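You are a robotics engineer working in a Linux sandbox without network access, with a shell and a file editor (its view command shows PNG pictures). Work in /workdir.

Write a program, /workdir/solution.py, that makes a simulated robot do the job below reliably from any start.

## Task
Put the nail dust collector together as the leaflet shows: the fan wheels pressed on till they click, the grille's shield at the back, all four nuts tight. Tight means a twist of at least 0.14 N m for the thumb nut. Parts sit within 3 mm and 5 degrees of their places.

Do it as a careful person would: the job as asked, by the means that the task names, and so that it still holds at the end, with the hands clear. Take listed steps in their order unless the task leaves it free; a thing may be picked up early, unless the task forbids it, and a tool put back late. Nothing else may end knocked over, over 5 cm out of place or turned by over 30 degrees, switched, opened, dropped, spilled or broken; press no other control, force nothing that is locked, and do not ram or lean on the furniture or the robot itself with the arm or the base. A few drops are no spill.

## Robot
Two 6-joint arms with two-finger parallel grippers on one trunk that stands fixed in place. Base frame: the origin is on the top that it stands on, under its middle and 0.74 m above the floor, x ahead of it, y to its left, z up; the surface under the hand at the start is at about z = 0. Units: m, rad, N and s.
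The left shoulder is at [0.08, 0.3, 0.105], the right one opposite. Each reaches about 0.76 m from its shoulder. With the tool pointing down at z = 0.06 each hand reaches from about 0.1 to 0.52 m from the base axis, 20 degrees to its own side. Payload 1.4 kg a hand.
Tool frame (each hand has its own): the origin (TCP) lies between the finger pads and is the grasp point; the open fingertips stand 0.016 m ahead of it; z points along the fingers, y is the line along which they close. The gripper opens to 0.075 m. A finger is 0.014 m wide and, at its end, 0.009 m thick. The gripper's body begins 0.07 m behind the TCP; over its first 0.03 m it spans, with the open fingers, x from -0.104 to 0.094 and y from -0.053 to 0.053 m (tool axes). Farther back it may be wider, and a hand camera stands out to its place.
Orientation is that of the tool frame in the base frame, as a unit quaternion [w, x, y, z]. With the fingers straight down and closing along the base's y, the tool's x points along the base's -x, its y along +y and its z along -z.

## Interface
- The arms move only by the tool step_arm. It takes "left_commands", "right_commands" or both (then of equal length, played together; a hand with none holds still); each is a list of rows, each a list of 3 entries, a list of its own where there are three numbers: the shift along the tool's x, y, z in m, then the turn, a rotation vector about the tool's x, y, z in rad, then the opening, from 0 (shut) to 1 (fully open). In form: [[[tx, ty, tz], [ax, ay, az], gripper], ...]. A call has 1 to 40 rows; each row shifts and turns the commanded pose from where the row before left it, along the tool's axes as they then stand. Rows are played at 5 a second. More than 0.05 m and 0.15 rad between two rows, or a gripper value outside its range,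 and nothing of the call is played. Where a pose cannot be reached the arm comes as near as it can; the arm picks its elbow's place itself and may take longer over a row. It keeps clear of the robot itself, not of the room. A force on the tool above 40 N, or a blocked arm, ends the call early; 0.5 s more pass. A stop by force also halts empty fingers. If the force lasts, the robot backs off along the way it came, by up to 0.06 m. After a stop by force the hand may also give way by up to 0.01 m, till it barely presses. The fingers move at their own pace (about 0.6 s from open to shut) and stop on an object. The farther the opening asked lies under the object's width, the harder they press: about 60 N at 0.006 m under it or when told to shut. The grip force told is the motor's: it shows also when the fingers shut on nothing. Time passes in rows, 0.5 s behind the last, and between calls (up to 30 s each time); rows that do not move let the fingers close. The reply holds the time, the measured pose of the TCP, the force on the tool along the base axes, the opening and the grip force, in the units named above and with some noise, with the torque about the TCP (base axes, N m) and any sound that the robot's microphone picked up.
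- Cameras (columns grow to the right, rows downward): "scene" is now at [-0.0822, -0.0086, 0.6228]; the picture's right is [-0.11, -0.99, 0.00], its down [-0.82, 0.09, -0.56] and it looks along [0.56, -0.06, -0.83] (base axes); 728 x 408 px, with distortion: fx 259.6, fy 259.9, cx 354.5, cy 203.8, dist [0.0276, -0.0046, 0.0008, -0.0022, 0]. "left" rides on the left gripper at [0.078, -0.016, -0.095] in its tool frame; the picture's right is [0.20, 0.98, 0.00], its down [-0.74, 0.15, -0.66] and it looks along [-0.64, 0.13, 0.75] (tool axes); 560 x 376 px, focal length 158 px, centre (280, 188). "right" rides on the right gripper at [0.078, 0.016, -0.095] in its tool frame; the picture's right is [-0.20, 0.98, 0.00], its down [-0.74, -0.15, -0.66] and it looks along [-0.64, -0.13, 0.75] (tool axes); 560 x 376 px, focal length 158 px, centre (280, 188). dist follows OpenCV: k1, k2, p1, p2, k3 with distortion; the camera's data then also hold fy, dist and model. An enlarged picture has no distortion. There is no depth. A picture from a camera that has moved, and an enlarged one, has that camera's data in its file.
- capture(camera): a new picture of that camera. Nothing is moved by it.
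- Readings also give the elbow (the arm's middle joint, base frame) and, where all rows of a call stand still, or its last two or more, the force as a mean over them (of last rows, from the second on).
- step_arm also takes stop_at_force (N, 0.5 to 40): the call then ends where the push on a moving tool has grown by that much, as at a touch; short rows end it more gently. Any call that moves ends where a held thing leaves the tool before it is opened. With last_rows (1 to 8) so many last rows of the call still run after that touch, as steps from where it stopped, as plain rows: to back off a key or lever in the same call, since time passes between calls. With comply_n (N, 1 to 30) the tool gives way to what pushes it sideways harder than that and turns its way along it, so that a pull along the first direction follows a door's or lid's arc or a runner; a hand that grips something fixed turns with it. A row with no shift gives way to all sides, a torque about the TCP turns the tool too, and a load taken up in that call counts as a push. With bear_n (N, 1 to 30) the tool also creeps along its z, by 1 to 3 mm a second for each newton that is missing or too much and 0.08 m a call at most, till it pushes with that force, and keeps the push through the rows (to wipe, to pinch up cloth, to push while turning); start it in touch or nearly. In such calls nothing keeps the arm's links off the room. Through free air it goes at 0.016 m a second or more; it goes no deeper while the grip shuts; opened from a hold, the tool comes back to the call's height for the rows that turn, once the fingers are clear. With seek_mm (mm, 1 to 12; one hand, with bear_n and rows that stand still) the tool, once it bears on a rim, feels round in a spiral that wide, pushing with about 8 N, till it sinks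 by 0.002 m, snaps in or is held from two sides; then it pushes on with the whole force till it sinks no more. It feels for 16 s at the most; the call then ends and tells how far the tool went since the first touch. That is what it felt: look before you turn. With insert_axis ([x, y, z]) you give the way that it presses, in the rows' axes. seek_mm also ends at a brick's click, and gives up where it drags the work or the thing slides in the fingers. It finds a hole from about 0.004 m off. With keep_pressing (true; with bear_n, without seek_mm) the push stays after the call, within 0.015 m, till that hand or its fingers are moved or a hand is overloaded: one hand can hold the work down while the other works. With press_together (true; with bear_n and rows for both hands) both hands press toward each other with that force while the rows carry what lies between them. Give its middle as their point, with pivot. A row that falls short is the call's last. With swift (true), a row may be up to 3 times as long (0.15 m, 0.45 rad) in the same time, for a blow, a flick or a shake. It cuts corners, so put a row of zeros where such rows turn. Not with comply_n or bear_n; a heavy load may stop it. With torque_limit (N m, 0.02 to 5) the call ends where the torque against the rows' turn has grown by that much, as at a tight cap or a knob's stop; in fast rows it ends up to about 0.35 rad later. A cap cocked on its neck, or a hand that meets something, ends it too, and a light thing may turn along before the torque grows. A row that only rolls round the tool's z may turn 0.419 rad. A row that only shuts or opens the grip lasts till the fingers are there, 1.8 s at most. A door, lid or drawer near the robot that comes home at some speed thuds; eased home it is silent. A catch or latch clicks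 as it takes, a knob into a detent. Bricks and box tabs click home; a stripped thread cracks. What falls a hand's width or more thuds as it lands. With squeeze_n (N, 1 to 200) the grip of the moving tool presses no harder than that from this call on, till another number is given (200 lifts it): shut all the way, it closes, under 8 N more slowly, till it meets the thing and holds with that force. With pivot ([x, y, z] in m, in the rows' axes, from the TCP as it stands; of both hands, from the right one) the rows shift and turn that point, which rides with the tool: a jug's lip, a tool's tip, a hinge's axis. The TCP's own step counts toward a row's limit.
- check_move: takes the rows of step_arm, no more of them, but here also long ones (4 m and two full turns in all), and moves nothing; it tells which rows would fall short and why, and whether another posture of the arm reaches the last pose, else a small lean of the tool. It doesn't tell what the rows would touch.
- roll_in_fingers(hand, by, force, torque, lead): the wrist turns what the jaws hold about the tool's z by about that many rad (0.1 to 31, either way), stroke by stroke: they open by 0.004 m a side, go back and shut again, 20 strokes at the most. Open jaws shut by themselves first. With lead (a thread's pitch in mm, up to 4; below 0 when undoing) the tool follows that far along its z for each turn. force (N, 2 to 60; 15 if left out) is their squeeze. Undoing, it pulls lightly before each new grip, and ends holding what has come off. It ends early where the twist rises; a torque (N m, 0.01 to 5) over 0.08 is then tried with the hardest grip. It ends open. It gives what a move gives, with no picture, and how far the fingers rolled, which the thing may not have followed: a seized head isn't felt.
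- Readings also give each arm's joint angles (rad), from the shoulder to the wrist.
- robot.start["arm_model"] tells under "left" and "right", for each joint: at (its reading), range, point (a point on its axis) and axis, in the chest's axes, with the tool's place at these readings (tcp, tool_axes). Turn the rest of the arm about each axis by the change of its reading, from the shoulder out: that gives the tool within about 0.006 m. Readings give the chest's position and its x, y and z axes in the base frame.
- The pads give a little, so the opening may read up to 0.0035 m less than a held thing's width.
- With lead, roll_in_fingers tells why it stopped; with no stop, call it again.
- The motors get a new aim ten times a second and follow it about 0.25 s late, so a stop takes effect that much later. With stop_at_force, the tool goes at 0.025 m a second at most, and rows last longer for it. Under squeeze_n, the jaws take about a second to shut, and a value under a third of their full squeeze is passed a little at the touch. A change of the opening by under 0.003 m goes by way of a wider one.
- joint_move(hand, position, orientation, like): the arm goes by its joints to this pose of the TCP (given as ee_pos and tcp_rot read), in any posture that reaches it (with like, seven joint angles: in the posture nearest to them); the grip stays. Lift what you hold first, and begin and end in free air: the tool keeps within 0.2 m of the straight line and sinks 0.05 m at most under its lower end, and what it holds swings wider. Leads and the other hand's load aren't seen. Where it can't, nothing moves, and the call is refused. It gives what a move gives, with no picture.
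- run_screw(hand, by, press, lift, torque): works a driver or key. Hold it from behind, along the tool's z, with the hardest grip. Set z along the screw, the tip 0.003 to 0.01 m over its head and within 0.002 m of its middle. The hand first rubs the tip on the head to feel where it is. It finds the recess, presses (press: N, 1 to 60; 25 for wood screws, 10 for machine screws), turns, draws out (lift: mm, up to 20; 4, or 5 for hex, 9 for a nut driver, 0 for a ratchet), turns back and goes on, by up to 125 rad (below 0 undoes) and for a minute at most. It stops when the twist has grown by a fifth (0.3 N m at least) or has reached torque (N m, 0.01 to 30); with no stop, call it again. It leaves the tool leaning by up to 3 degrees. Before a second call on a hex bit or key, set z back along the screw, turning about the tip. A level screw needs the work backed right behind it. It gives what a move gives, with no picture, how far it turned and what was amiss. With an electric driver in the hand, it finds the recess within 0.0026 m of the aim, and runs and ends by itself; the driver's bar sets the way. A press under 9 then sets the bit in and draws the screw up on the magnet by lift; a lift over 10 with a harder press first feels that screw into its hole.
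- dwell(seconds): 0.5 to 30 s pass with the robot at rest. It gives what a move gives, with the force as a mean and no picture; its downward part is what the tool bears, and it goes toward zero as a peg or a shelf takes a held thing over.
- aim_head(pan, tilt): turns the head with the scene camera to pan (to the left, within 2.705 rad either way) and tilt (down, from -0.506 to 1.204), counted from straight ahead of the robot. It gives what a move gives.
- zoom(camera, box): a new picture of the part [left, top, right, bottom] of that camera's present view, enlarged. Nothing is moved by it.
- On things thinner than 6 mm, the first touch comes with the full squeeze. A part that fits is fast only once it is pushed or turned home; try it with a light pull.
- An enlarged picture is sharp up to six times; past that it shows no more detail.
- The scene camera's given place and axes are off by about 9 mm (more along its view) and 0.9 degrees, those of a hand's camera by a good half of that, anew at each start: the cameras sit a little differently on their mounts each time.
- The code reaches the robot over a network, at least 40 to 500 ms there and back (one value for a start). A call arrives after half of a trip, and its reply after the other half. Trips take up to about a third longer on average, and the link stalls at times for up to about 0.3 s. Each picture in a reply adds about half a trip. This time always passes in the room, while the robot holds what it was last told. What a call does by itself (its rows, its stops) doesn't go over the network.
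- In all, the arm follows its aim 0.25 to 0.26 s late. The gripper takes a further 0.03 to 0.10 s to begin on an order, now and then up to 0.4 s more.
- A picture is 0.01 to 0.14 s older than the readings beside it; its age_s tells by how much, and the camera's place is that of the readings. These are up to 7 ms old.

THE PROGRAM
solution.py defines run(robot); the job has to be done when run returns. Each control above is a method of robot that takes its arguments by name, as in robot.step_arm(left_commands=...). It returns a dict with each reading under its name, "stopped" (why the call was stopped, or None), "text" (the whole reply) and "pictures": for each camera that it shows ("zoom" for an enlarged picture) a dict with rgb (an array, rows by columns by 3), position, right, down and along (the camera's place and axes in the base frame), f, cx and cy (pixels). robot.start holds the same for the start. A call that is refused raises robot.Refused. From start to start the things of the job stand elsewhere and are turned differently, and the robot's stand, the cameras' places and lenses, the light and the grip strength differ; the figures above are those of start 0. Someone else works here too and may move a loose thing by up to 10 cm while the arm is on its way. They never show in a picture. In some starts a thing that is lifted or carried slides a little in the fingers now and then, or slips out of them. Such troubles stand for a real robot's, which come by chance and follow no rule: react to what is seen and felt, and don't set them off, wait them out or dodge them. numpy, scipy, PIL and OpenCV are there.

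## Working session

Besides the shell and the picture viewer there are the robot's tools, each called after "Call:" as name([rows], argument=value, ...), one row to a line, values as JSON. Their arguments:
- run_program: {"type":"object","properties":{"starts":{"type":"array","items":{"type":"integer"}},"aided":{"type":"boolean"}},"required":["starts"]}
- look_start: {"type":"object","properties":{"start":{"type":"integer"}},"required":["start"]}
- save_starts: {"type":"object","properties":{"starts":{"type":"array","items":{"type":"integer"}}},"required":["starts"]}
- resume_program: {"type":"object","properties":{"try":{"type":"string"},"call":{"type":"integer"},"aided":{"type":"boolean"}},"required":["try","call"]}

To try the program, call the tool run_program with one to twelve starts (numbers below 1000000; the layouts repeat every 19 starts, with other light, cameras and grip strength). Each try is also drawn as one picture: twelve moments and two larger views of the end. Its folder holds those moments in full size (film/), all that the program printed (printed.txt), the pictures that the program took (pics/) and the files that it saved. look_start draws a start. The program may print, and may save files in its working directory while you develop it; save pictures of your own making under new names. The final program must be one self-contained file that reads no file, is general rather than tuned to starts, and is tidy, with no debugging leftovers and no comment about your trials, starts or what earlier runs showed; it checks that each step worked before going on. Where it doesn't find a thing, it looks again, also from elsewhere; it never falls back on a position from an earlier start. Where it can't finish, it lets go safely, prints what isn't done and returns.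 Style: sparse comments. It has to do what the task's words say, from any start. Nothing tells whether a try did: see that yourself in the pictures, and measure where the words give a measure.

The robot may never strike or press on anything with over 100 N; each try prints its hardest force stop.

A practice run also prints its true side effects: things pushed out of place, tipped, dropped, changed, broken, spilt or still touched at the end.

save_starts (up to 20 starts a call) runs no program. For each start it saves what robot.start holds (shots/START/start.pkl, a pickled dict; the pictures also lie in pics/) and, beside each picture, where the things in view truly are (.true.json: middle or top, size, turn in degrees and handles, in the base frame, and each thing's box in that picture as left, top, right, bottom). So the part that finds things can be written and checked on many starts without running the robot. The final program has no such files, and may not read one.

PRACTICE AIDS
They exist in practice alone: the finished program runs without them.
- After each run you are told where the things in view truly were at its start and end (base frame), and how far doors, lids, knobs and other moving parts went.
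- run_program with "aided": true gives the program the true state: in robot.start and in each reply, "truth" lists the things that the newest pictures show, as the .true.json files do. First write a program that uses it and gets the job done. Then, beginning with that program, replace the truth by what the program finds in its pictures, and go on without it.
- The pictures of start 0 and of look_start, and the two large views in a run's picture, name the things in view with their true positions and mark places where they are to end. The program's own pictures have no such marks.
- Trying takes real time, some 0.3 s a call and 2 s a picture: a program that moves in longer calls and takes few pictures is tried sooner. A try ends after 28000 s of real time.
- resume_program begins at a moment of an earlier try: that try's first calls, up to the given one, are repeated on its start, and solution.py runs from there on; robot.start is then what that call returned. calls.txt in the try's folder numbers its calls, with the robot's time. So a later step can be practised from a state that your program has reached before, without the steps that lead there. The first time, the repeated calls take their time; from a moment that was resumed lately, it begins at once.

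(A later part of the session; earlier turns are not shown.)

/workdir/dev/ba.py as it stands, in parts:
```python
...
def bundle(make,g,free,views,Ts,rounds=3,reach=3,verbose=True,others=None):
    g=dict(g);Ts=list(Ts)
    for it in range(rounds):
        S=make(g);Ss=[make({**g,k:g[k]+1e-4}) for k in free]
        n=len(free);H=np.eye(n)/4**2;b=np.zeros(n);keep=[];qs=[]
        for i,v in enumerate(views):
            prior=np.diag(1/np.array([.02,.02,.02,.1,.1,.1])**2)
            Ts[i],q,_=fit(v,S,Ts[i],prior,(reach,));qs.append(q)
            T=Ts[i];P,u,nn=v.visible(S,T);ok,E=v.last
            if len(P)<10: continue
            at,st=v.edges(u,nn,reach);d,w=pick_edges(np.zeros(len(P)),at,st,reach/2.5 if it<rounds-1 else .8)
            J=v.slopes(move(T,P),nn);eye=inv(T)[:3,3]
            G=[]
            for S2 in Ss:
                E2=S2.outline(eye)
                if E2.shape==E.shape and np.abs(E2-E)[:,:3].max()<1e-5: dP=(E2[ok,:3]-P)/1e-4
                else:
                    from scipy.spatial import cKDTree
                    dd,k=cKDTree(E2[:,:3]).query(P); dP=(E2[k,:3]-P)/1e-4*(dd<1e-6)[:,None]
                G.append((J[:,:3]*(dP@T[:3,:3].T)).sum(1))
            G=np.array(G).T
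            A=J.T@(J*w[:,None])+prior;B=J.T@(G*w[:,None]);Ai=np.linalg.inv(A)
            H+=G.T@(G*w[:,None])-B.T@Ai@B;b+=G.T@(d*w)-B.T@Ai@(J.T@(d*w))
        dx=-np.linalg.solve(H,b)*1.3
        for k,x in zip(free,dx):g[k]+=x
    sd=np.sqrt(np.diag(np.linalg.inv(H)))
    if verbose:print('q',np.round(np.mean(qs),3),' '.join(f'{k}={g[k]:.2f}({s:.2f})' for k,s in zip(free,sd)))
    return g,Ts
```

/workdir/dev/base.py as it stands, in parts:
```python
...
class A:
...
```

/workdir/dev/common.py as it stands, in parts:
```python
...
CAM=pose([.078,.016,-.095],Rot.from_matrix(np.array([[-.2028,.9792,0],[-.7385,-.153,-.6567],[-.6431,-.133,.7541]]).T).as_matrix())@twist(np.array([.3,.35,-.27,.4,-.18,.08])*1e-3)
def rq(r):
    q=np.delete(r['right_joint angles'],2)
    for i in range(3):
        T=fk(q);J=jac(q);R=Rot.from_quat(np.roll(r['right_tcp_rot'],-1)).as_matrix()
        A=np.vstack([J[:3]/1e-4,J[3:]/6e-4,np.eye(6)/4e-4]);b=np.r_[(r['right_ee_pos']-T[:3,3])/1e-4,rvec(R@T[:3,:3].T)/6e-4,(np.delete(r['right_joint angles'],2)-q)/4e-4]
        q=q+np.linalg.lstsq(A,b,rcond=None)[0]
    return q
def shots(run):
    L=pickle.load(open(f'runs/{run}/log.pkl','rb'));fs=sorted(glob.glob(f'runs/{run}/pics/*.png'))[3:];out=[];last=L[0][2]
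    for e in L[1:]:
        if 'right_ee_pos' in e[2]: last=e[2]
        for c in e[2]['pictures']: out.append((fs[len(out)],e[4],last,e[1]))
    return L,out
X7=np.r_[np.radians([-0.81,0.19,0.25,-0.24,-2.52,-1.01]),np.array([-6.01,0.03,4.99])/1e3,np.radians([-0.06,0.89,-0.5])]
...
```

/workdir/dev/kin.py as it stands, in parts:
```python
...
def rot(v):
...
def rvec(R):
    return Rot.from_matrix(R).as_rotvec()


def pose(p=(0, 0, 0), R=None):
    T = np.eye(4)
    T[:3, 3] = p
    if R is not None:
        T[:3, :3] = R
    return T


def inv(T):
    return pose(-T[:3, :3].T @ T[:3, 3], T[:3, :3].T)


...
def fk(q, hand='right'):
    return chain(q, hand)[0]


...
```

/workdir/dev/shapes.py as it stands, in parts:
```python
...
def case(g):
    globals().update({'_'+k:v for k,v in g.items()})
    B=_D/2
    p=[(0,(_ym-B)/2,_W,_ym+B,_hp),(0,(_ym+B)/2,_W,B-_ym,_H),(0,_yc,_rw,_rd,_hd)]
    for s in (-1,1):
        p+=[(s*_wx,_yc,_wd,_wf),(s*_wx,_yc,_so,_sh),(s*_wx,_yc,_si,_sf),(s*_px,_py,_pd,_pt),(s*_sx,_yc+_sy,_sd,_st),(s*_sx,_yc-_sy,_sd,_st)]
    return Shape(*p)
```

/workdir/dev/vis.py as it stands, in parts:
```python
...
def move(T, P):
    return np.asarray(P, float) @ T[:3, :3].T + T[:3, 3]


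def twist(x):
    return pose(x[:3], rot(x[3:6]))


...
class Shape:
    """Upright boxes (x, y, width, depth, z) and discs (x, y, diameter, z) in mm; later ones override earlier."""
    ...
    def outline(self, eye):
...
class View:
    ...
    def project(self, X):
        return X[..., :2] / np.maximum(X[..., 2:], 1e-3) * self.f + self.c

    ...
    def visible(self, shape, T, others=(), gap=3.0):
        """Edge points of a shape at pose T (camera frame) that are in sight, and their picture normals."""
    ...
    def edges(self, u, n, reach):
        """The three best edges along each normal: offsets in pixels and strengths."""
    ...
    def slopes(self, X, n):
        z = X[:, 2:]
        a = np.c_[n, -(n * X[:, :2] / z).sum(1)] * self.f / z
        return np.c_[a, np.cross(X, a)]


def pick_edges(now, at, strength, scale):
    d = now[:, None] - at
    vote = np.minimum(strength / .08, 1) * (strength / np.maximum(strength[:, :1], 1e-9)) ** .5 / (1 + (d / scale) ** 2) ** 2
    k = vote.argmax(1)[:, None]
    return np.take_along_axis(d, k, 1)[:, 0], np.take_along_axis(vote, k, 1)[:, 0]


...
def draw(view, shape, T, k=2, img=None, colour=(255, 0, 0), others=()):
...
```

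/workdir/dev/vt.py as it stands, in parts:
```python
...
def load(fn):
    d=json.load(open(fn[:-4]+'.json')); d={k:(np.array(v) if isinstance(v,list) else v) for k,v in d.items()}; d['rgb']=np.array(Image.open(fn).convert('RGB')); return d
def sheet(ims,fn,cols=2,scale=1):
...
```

```bash
cd /workdir; cat > dev/ba2.py <<'EOF'
from common import *
from scipy.spatial import cKDTree
def bundle2(make,g,free,views,Cs,W,rounds=(12,8,5,3,3,2,2),st=.0006,sr=.002,verbose=True):
    """Cs: camera poses in world; W: object pose (x,y,z,yaw free)"""
    g=dict(g);n=len(free);E_=[np.zeros(6) for v in views]
    for reach in rounds:
      for sub in range(2):
        S=make(g);Ss=[make({**g,k:g[k]+1e-4}) for k in free]
        N=n+4+6*len(views);H=np.zeros((N,N));b=np.zeros(N);H[:n,:n]=np.eye(n)/2**2;H[n:n+4,n:n+4]=np.diag(1/np.array([.003,.003,.001,.03])**2);qs=[]
        for i,v in enumerate(views):
            T=twist(E_[i])@inv(Cs[i])@W;sl=slice(n+4+6*i,n+10+6*i)
            pr=1/np.array([st]*3+[sr]*3)**2;H[sl,sl]+=np.diag(pr);b[sl]+=pr*E_[i]
            P,u,nn=v.visible(S,T);ok,E=v.last
            if len(P)<10: continue
            at,s_=v.edges(u,nn,reach);sc=max(reach/2.5,.8);d,w=pick_edges(np.zeros(len(P)),at,s_,sc);qs.append(np.mean((abs(d)<1)&(w>.05)));w=w/(2*sc)**2
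            J=v.slopes(move(T,P),nn);eye=inv(T)[:3,3];A=np.zeros((len(P),N));A[:,sl]=J
            Jo=J[:,:3]@T[:3,:3]
            for j,S2 in enumerate(Ss):
                E2=S2.outline(eye)
                if E2.shape==E.shape and np.abs(E2-E)[:,:3].max()<1e-5: dP=(E2[ok,:3]-P)/1e-4
                else:
                    dd,k=cKDTree(E2[:,:3]).query(P); dP=(E2[k,:3]-P)/1e-4*(dd<1e-6)[:,None]
                A[:,j]=(Jo*dP).sum(1)
            A[:,n:n+3]=Jo;A[:,n+3]=(Jo*np.cross([0,0,1],P)).sum(1)
            H+=A.T@(A*w[:,None]);b+=A.T@(d*w)
        dx=-np.linalg.solve(H,b)*1.2
        for k,x in zip(free,dx):g[k]+=x
        W=W@twist(np.r_[dx[n:n+3],0,0,dx[n+3]])
        for i in range(len(views)):E_[i]=E_[i]+dx[n+4+6*i:n+10+6*i]
    sd=np.sqrt(np.diag(np.linalg.inv(H)))
    if verbose:print('q',np.round(qs,2),' '.join(f'{k}={g[k]:.2f}({s:.2f})' for k,s in zip(free,sd)),'W',W[:3,3]*1000,np.degrees(rvec(W[:3,:3])[2]).round(1))
    return g,W,[twist(e)@inv(C)@W for e,C in zip(E_,Cs)]
EOF
cat > dev/t.py <<'EOF'
from ba2 import *
L,S=shots('008_start7');tr={}
for c in L[0][2]['truth']: tr.setdefault(c['name'].split()[-1],[]).append(c)
class G(dict): __getattr__=dict.__getitem__
M={
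'wheel':(lambda g:Shape((0,0,g['D'],g['h']),(0,0,g['Di'],1),(0,0,g['hub'],g['H'])),dict(D=73,h=8,Di=70,hub=22,H=16)),
'motor':(lambda g:Shape((0,0,g['D'],g['h']),(0,0,g['Di'],g['h2']),(0,0,g['c'],g['h3']),(0,0,g['s'],g['H'])),dict(D=32,h=19,Di=27,h2=20,c=9,h3=20.5,s=4,H=28)),
'nut':(lambda g:Shape((0,0,g['D'],g['h']),(0,0,g['Di'],g['H'])),dict(D=21.5,h=15,Di=19,H=16.5)),
'grille':(lambda g:Shape((0,0,g['W'],g['D'],g['h']),(0,g['sy'],g['sw'],g['st'],g['H']),*[(a*g['hx'],b*g['hy'],g['hd'],0) for a in(1,-1) for b in (1,-1)]),dict(W=220,D=106,h=3,sy=51,sw=90,st=4,H=28,hx=98,hy=36,hd=8)),
'guard':(lambda g:Shape((0,0,g['W'],g['D'],g['h']),(0,0,g['rt'],g['rl'],g['H'])),dict(W=170,D=84,h=3,rt=5,rl=83,H=22)),
'filter':(lambda g:Shape((0,0,g['W'],g['D'],g['h']),(0,0,g['Wi'],g['Di'],g['h']-.5),(0,0,g['rt'],g['rl'],g['H'])),dict(W=79,D=84,h=9,Wi=73,Di=78,rt=6,rl=40,H=21)),
'rest':(lambda g:Shape((0,0,g['W'],g['D'],g['h']),(0,0,g['Wi'],g['Di'],g['H'])),dict(W=194,D=47,h=10,Wi=185,Di=40,H=32)),
}
ims=[]
for name in sys.argv[1:]:
    make,g=M[name];t=tr[name][1 if name=='wheel' else 0]
    ss=[s for s in S if s[1]==('part',name)]
    V=[View(load(s[0])) for s in ss];Cs=[fk(rq(s[2])+X7[:6])@CAM@twist(X7[6:]) for s in ss]
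    W=pose([*t['centre'][:2],0],rot([0,0,np.radians(t['yaw'])]));print(name,t['centre'],t['yaw'])
    g,W,Ts=bundle2(make,g,list(g),V,Cs,W,rounds=(14,10,8,5,3,3,2) if name in('wheel','motor','nut') else (6,4,3,2,2))
    ims+=[draw(v,make(g),T,1) for v,T in zip(V,Ts)][:3]
sheet(ims,'view/a.png',3)
EOF
python3 dev/t.py wheel motor nut
```

```text
wheel [0.232, -0.044, 0.008] 146.0
q [0.45 0.49 0.8  0.46] D=73.09(0.28) h=6.38(0.10) Di=70.13(0.27) hub=23.33(0.12) H=16.22(0.14) W [231.4  -41.56   0.99] 146.0
motor [0.353, -0.077, 0.014] 26.0
q [0.8  0.39 0.87 0.39] D=31.74(0.13) h=18.48(0.17) Di=26.70(0.11) h2=19.72(0.18) c=9.95(0.08) h3=19.50(0.22) s=4.82(0.11) H=27.90(0.22) W [353.38 -76.33  -0.28] 26.0
nut [0.41, -0.038, 0.008] -77.0
q [0.17 0.23 0.29 0.17] D=21.92(0.15) h=14.47(0.16) Di=19.63(0.13) H=16.15(0.17) W [410.12 -37.41   0.71] -77.0
```

View /workdir/view/a.png

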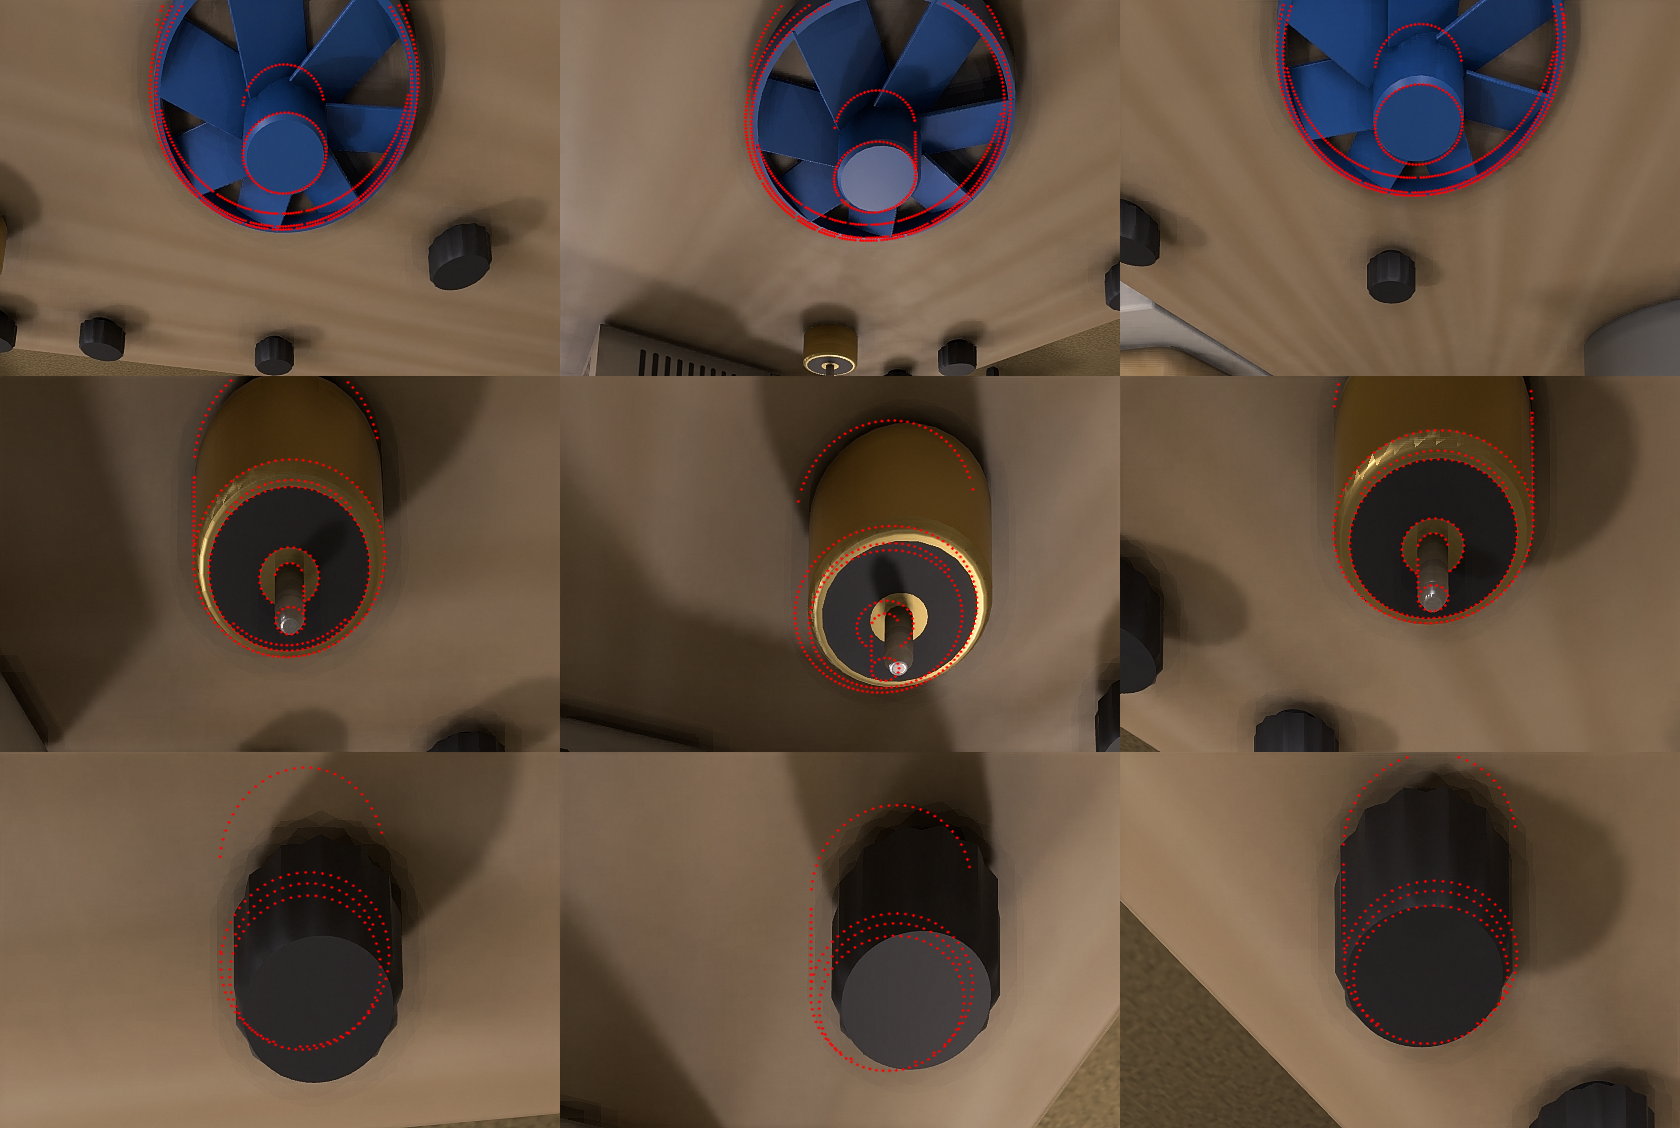

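```bash
cd /workdir; cp view/a.png view/c.png; sed -i "s#view/a.png#view/b.png#" dev/t.py; python3 dev/t.py grille guard filter rest
```

```text
grille [0.337, -0.39, 0.014] 138.0
q [1.   0.78 0.85 0.87] W=221.03(0.68) D=105.80(0.37) h=-3.33(0.65) sy=51.38(0.18) sw=90.82(0.67) st=3.32(0.12) H=28.59(0.23) hx=98.59(0.35) hy=35.95(0.24) hd=6.94(0.25) W [ 337.32 -390.2     0.78] 138.2
guard [0.496, -0.557, 0.011] 130.0
q [0.94 0.89 0.87 0.96] W=169.25(0.58) D=83.49(0.28) h=5.92(0.15) rt=5.18(0.12) rl=83.79(0.48) H=25.47(0.26) W [ 496.23 -557.04   -3.28] 130.2
filter [0.55, -0.402, 0.011] 95.0
q [0.74 0.73 0.49 0.79] W=78.22(0.27) D=82.83(0.28) h=9.23(0.13) Wi=74.30(0.25) Di=78.17(0.27) rt=6.24(0.09) rl=40.37(0.26) H=20.15(0.17) W [ 549.85 -401.92   -0.51] 94.8
rest [0.708, -0.358, 0.018] 145.0
q [0.65 0.56 0.52 0.62] W=198.35(0.71) D=47.20(0.26) h=11.15(0.22) Wi=187.11(0.67) Di=42.19(0.22) H=30.77(0.39) W [ 709.31 -359.39   -0.02] 144.7
```

```bash
cd /workdir; cat > dev/t2.py <<'EOF'
from ba2 import *
L,S=shots('008_start7')
for s in S[10:42]:
    v=View(load(s[0]));q=rq(s[2]);C=fk(q)@CAM
    print(s[1][1],(v.T[:3,3]-C[:3,3])*1000,np.degrees(q).round(0),s[2]['stopped'])
EOF
python3 dev/t2.py | head -20
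```

```text
wheel [1.15 0.16 0.3 ] [ 58. -13. 126.  28.  91. -10.] None
wheel [1.03 0.26 0.3 ] [ 70.   2. 111.  56. 133.  63.] None
wheel [0.91 0.72 0.18] [ 43.  -1. 114.  57.  47. -85.] None
wheel [1.17 0.28 0.1 ] [ 57.  17.  88.  58.  90. -11.] None
motor [1.15 0.25 0.22] [ 39.   2. 113.  25.  91. -10.] None
motor [0.71 0.27 0.31] [ 48.  14.  97.  55. 133.  58.] None
motor [0.6  0.47 0.05] [ 27.  11. 101.  54.  47. -81.] None
motor [ 0.82  0.45 -0.06] [ 38.  30.  69.  62.  90. -11.] None
nut [ 0.41  0.14 -0.41] [ 38.  15.  99.  24.  91. -10.] None
nut [ 1.03 -0.04  0.34] [ 47.  28.  78.  58. 135.  57.] None
nut [0.33 0.73 0.29] [ 28.  25.  84.  55.  45. -79.] None
nut [1.11 0.19 0.03] [ 38.  51.  34.  74.  90. -11.] None
grille [ 0.96 -0.14  0.24] [-14. -18. 118.  50.  92. -11.] None
grille [0.89 0.35 0.14] [ 16.   3. 108.  60. 128.   8.] None
grille [ 0.81 -0.19  0.19] [-42.  17.  86.  82.  52. -63.] None
grille [0.7  0.38 0.21] [ -6.  22.  76.  82.  94. -32.] None
guard [ 0.34 -0.73  0.28] [-29.  32.  66.  52.  91. -13.] None
guard [0.81 0.24 0.34] [-22.  35.  62.  56. 115.  21.] None
guard [ 0.98 -0.13  0.13] [-39.  40.  52.  75.  56. -87.] None
guard [1.02 0.47 0.08] [-15.  46.  45.  82.  97. -93.] None
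```

View /workdir/view/b.png

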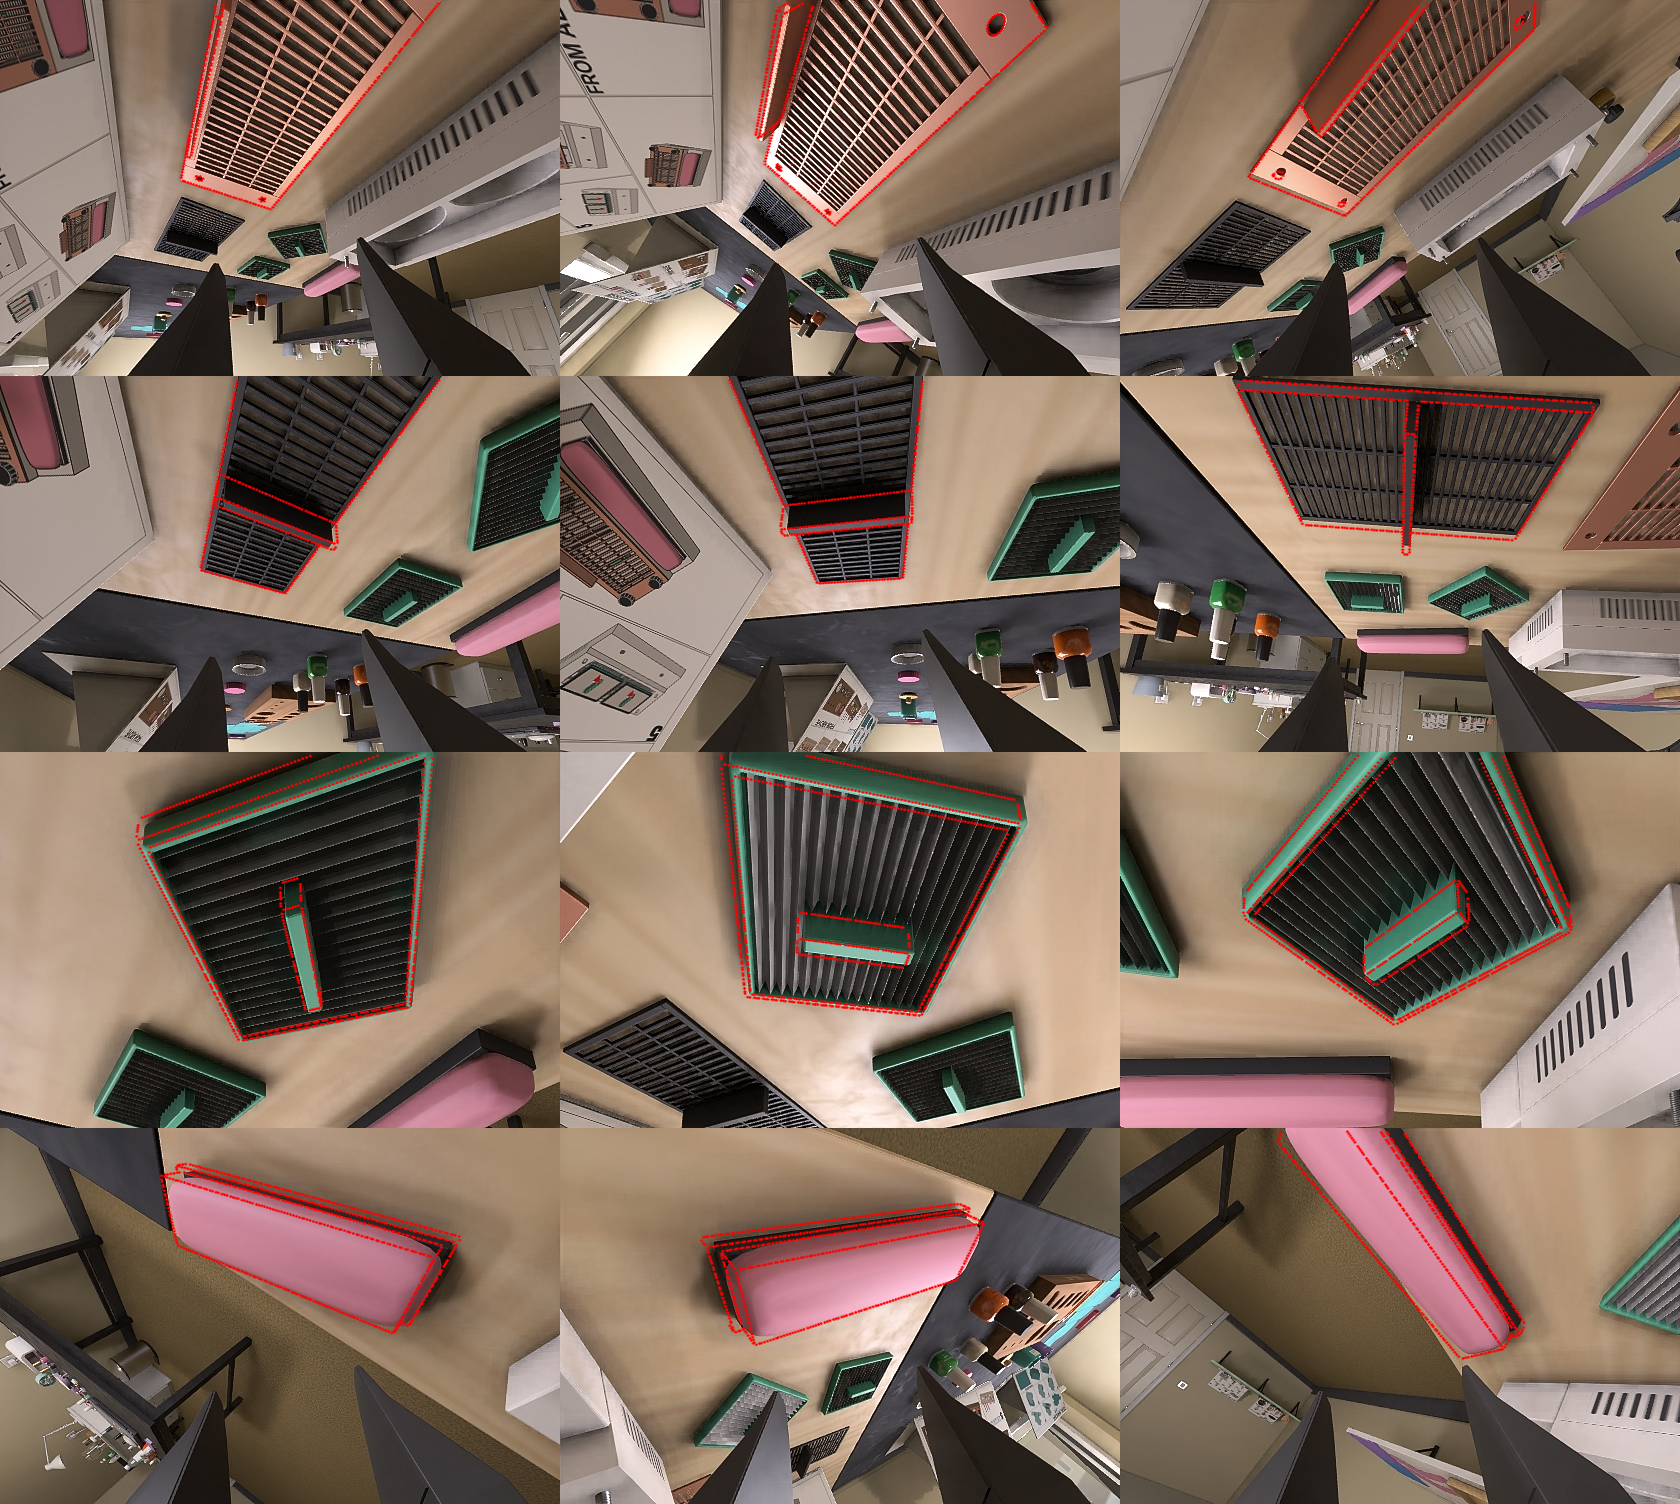

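```bash
cd /workdir; cat > dev/lay.py <<'EOF'
import json,glob,numpy as np,cv2
def layout(s):
    th=[]
    for f in glob.glob(f'shots/{s}/pics/*.true.json'):
        for t in json.load(open(f))['things']:
            if not any(np.allclose(t['centre'],u['centre']) and t['name']==u['name'] for u in th): th.append(t)
    return th
COL={'case':(120,120,120),'motor':(200,160,0),'wheel':(0,80,255),'nut':(0,0,0),'guard':(60,60,90),'filter':(0,170,90),'grille':(210,110,70),'rest':(255,120,180),'leaflet':(200,200,200)}
def canvas():
    return np.full((340,380,3),255,np.uint8)
def px(p): return (int((p[0]+.1)*400*16),int((.15-p[1])*380*16*400/380))
def drawlay(th,title):
    im=canvas()
    for r in (.2,.3,.42,.5,.7): cv2.circle(im,px((.06,-.3)),int(r*400*16),(230,230,230) if r!=.42 else (255,190,190),1,cv2.LINE_AA,4)
    cv2.line(im,px((0.2,.203)),px((1,-.597)),(0,0,0),1,cv2.LINE_AA,4);cv2.circle(im,px((.06,-.3)),16*20,(0,0,0),1,cv2.LINE_AA,4);cv2.circle(im,px((0,0)),16*12,(0,0,0),1,cv2.LINE_AA,4)
    for t in th:
        k=t['name'].split()[-1];c=COL.get(k,(220,220,160));a=np.radians(t['yaw']);R=np.array([[np.cos(a),-np.sin(a)],[np.sin(a),np.cos(a)]]);ce=np.array(t['centre'][:2]);s=np.array(t['size'][:2])/2
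        if k in('motor','wheel','nut'): cv2.circle(im,px(ce),int(s[0]*400*16),c,-1,cv2.LINE_AA,4);continue
        cv2.polylines(im,[np.array([px(ce+R@(s*d)) for d in ((1,1),(1,-1),(-1,-1),(-1,1))])],True,c,2,cv2.LINE_AA,4)
        if k=='case':
            for x in(-.098,.098):
                for y in(-.0065,.0655):cv2.circle(im,px(ce+R@[x,y]),32,(255,0,0),-1,cv2.LINE_AA,4)
        if k=='grille':cv2.line(im,px(ce+R@[-.045,.045]),px(ce+R@[.045,.045]),c,3,cv2.LINE_AA,4)
        if k in('guard','filter'):cv2.line(im,px(ce+R@[0,-.025]),px(ce+R@[0,.025]),c,2,cv2.LINE_AA,4)
    cv2.putText(im,title,(330,25),0,.7,(0,0,0),2);cv2.rectangle(im,(0,0),(379,339),(0,0,0));return im
if __name__=='__main__':
    from vt import sheet
    sheet([drawlay(layout(s),str(s)) for s in range(19)],'view/a.png',5)
EOF
python3 dev/lay.py
```

```text
(no output)
```

View /workdir/view/a.png

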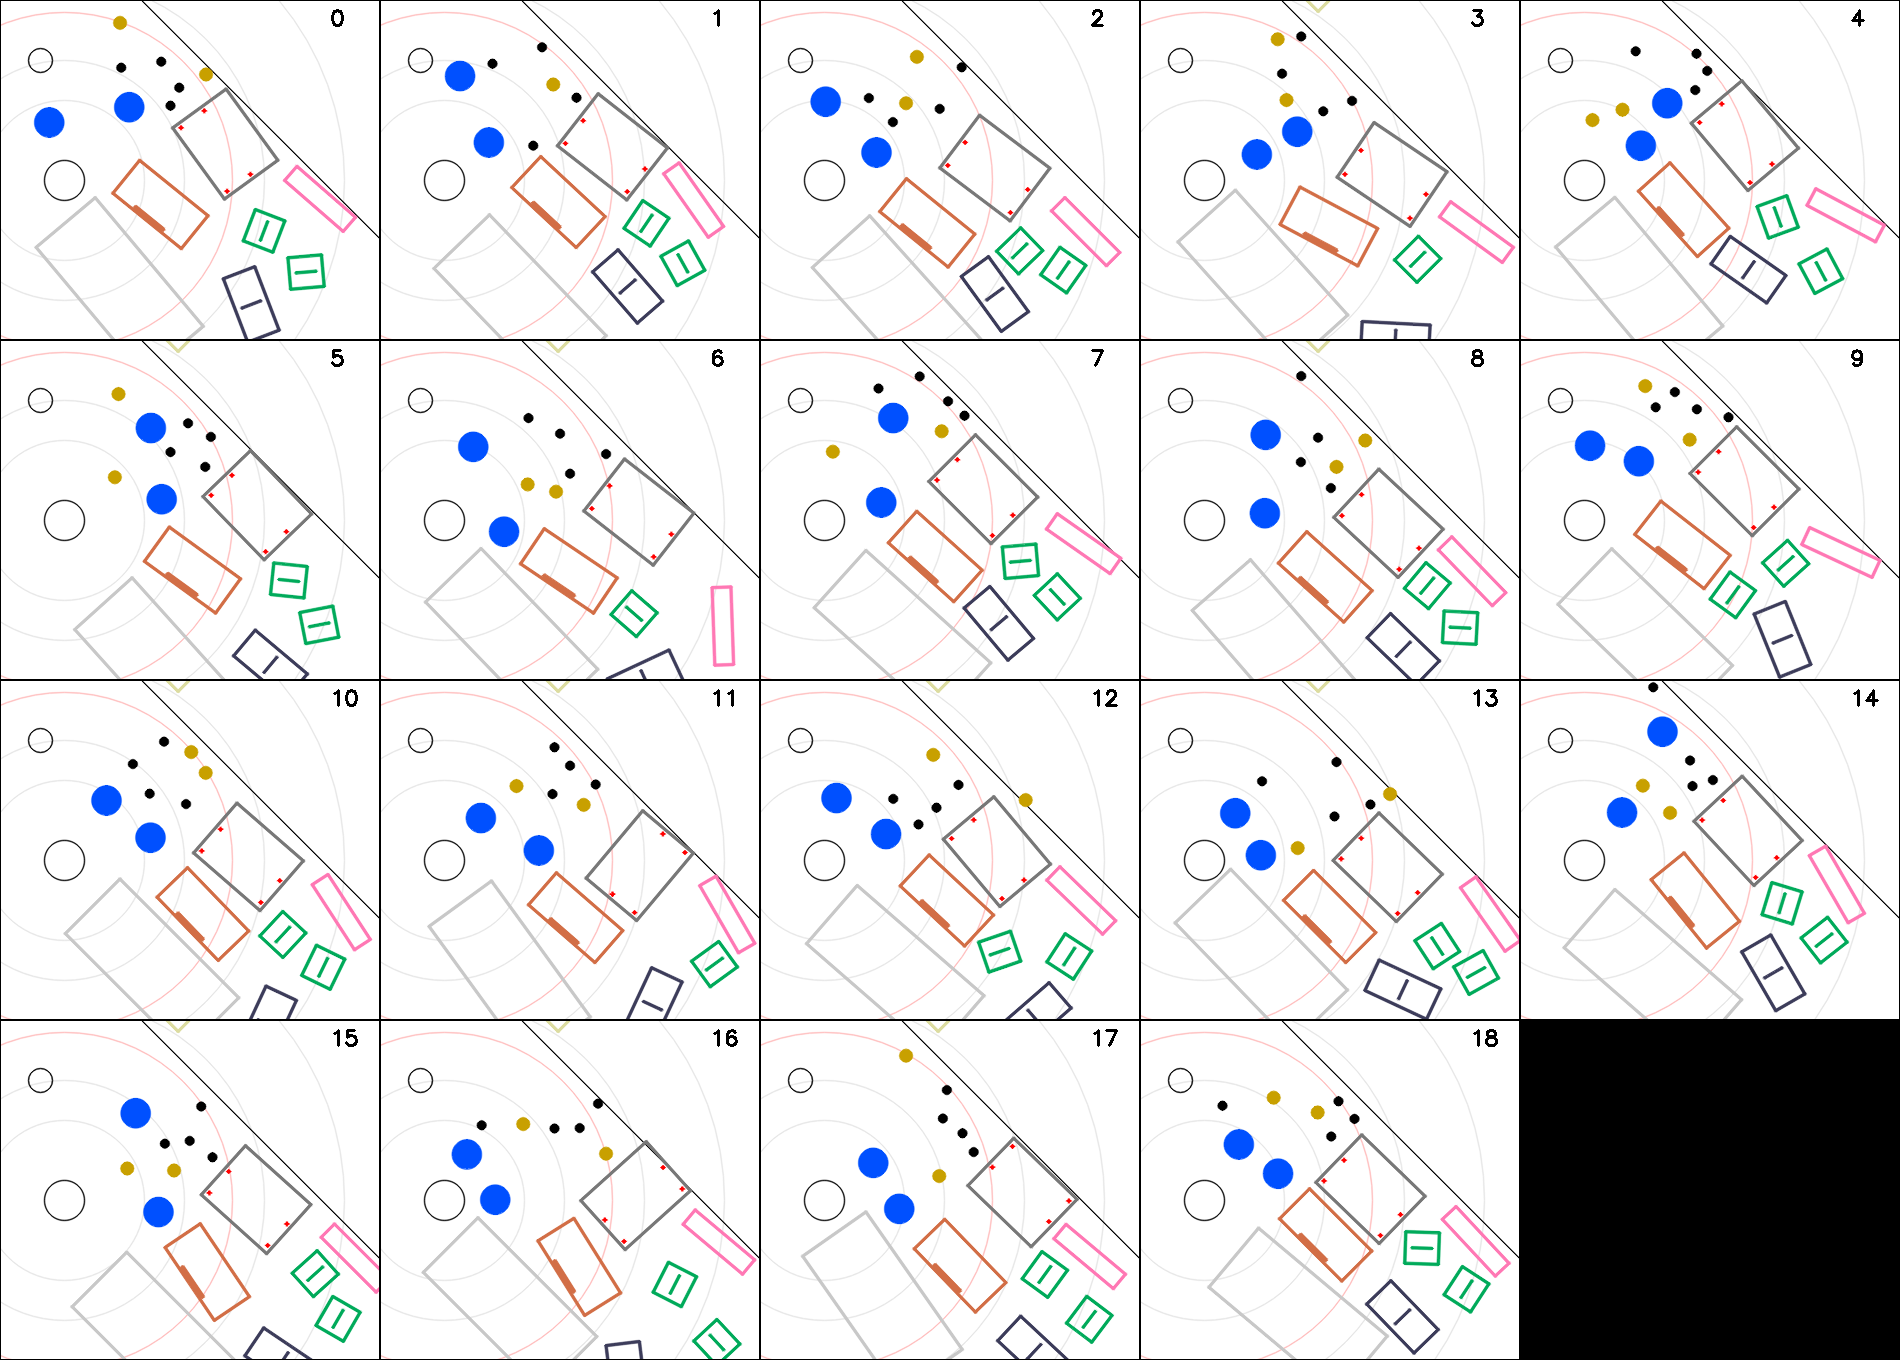

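```bash
cd /workdir; cat > dev/t2.py <<'EOF'
from ba2 import *
L,S=shots('008_start7')
ims=[]
for s in S[-3:]:
    v=View(load(s[0]));T=inv(v.T)@fk(rq(s[2])+X7[:6]);im=v.rgb.copy()
    def ln(a,b,c=(255,0,0)):
        u=v.project(move(T,np.array([a,b])*1e-3));cv2.line(im,tuple(u[0].astype(int)),tuple(u[1].astype(int)),c,1)
    for sg in(1,-1):
        y=sg*37.5
        ln((7,y,16),(14,y,-70));ln((-7,y,16),(-90,y,-70));ln((7,y,16),(-7,y,16))
        ln((-104,sg*53,-70),(94,sg*53,-70),(0,255,0))
    ims.append(im)
sheet(ims+[load('runs/004_start0/pics/000_scene.png')['rgb']],'view/a.png',2,1.2)
EOF
python3 dev/t2.py
```

```text
(no output)
```

View /workdir/view/a.png

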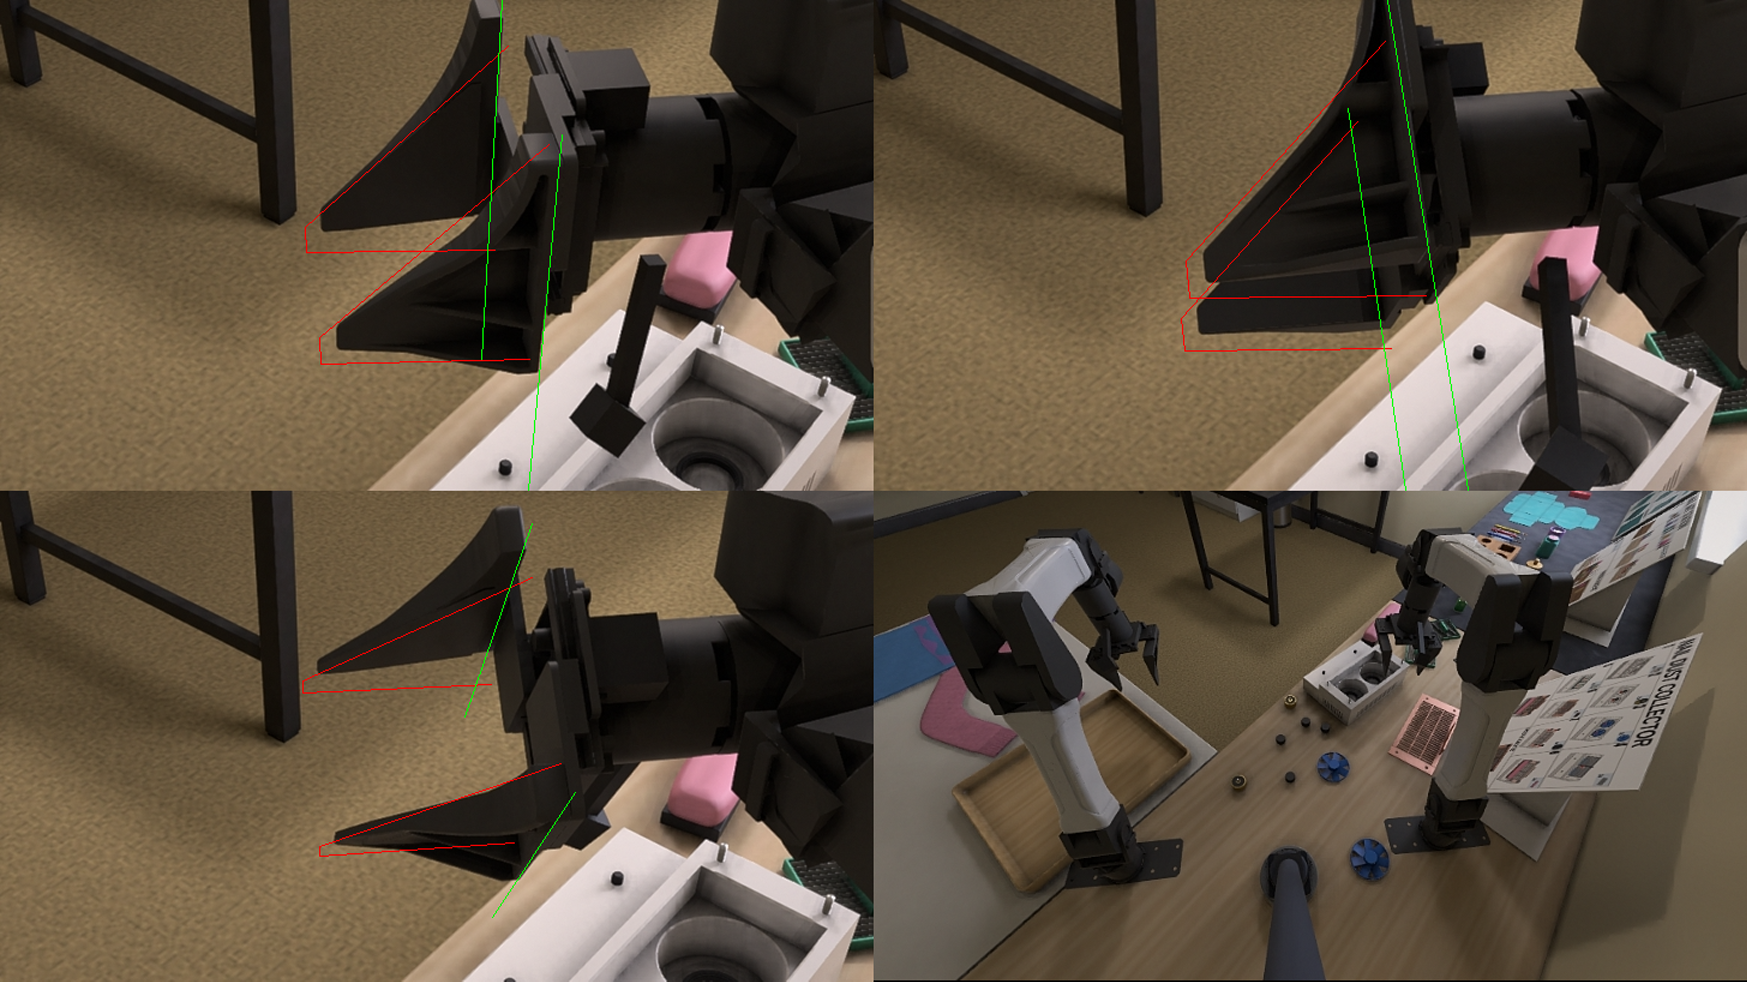

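```bash
cd /workdir; python3 - <<'EOF'
import sys; sys.path.insert(0,'dev')
import pickle
o=pickle.load(open('view/case.pkl','rb'))
g=o[0] if isinstance(o,(tuple,list)) else o
print({k:round(float(v),2) for k,v in g.items()})
L=pickle.load(open('runs/009_start7/log.pkl','rb'))
print(L[3][2]['text']); print(L[3][2].keys())
L=pickle.load(open('runs/008_start7/log.pkl','rb'))
print([e[2]['text'] for e in L if e[0]=='zoom'][0]); print([e[2].keys() for e in L if e[0]=='zoom'][0])
EOF
cat dev/t4.py | head -50
```

```text
{'H': 64.69, 'hp': 42.01, 'ym': -23.77, 'rw': 171.51, 'rd': 85.73, 'hd': 41.4, 'wx': 43.4, 'wd': 78.08, 'wf': 5.44, 'so': 43.13, 'si': 36.11, 'sh': 16.39, 'sf': 7.75, 'sx': 98.1, 'sy': 35.89, 'sd': 4.52, 'st': 78.42, 'px': 59.98, 'py': -56.99, 'pd': 7.97, 'pt': 46.41, 'W': 220.0, 'D': 164.58, 'yc': 29.5}
clock: 3.2
left_ee_pos: [0.3971, 0.2946, 0.1276]
left_tcp_rot: [-0.008, -0.001, 1.0, -0.005]
left_wrist_force: [0.1, 0.1, -0.7]
left_moment: [0.01, 0.05, 0.03]
left_finger_gap: 0.0749
left_grip_force: 0.0
left_joint angles: [0.01, 0.447, 0.0, 1.271, 1.44, 1.562, 0.012]
left_elbow: [0.1914, 0.2983, 0.3446]
right_ee_pos: [0.3314, -0.2993, 0.1156]
right_tcp_rot: [0.007, 0.001, 1.0, -0.003]
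right_wrist_force: [-3.7, 1.6, -1.2]
right_moment: [-0.12, -0.01, -0.12]
right_finger_gap: 0.075
right_grip_force: 0.0
right_joint angles: [0.005, 0.152, 0.0, 1.698, 1.278, 1.578, 0.007]
right_elbow: [0.118, -0.3021, 0.3656]
right joints allow a turn about the tool's z of: [2.094, -2.094]
chest position: [0.0, 0.0001, 0.1048]
chest axes: [[1.0, 0.0, 0.0], [0.0, 1.0, 0.0], [0.0, 0.0, 1.0]]
head pan, tilt: [-0.675, 0.984]
dict_keys(['stopped', 'text', 'clock', 'left_ee_pos', 'left_tcp_rot', 'left_wrist_force', 'left_moment', 'left_finger_gap', 'left_grip_force', 'left_joint angles', 'left_elbow', 'right_ee_pos', 'right_tcp_rot', 'right_wrist_force', 'right_moment', 'right_finger_gap', 'right_grip_force', 'right_joint angles', 'right_elbow', "right joints allow a turn about the tool's z of", 'chest position', 'chest axes', 'head pan, tilt', 'pictures'])
2.00 times; it has an f, cx and cy of its own
dict_keys(['stopped', 'text', '2.00 times; it has an f, cx and cy of its own', 'truth', 'pictures'])
import sys; sys.path.insert(0,'dev')
from ba import *
import pickle
np.set_printoptions(precision=2,suppress=True,linewidth=200)
CAM=pose([.078,.016,-.095],Rot.from_matrix(np.array([[-.2028,.9792,0],[-.7385,-.153,-.6567],[-.6431,-.133,.7541]]).T).as_matrix())
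def grav(q):
    T,P,A=chain(q)
    ms=[((P[1]+P[2])/2,1.47,1),((P[2]+P[3])/2,.98,2),(P[4],.47,3),((P[4]+P[5])/2,.4,4),(move(T,[-.04,0,-.09]),.65,5)]
    return np.array([sum(A[j]@np.cross(c-P[j],[0,0,-9.81*m]) for c,m,l in ms if l>=j) for j in range(6)])
for W,o in pickle.load(open('view/cal.pkl','rb')):
    Q=np.array([d[0] for d in o]);dirn=np.sign(np.diff(Q,axis=0,prepend=Q[:1]));G=np.array([grav(q) for q in Q])
    print('q',np.mean([d[3] for d in o]),'sig',np.median([np.sqrt(np.diag(np.linalg.inv(d[2]))) for d in o],0)*1000)
    for name,feats in (('off',[]),('grav',[G]),('dir',[dirn]),('grav+dir',[G,dirn]),('grav+sg',[G,np.tanh(G/.05)]),('lin',[Q-Q.mean(0)]),('lin+grav',[Q-Q.mean(0),G]),('all',[G,dirn,np.tanh(G/.05),Q-Q.mean(0)])):
        def res(x):
            dq=x[:6]+sum(f*x[15+6*k:21+6*k] for k,f in enumerate(feats))+0*Q
            return np.concatenate([untwist(inv(fk(q+e)@CAM@twist(x[6:12]))@W@twist([x[12],x[13],0,0,0,x[14]])@inv(d[1]))*[1,1,1,.15,.15,.15]*1000 for d,q,e in zip(o,Q,dq)]+[x*10,x[12:15]*[1000,1000,100]])
        r=least_squares(res,np.zeros(15+6*len(feats)),loss='soft_l1')
        print(name,'rms',r.fun[:216].reshape(-1,6).std(0),'off',np.degrees(r.x[:6]),'mount',r.x[6:9]*1e3,np.degrees(r.x[9:12]));
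        if feats:print('     ',np.degrees(r.x[15:]).reshape(-1,6).tolist().__repr__() and np.degrees(r.x[15:]))
```

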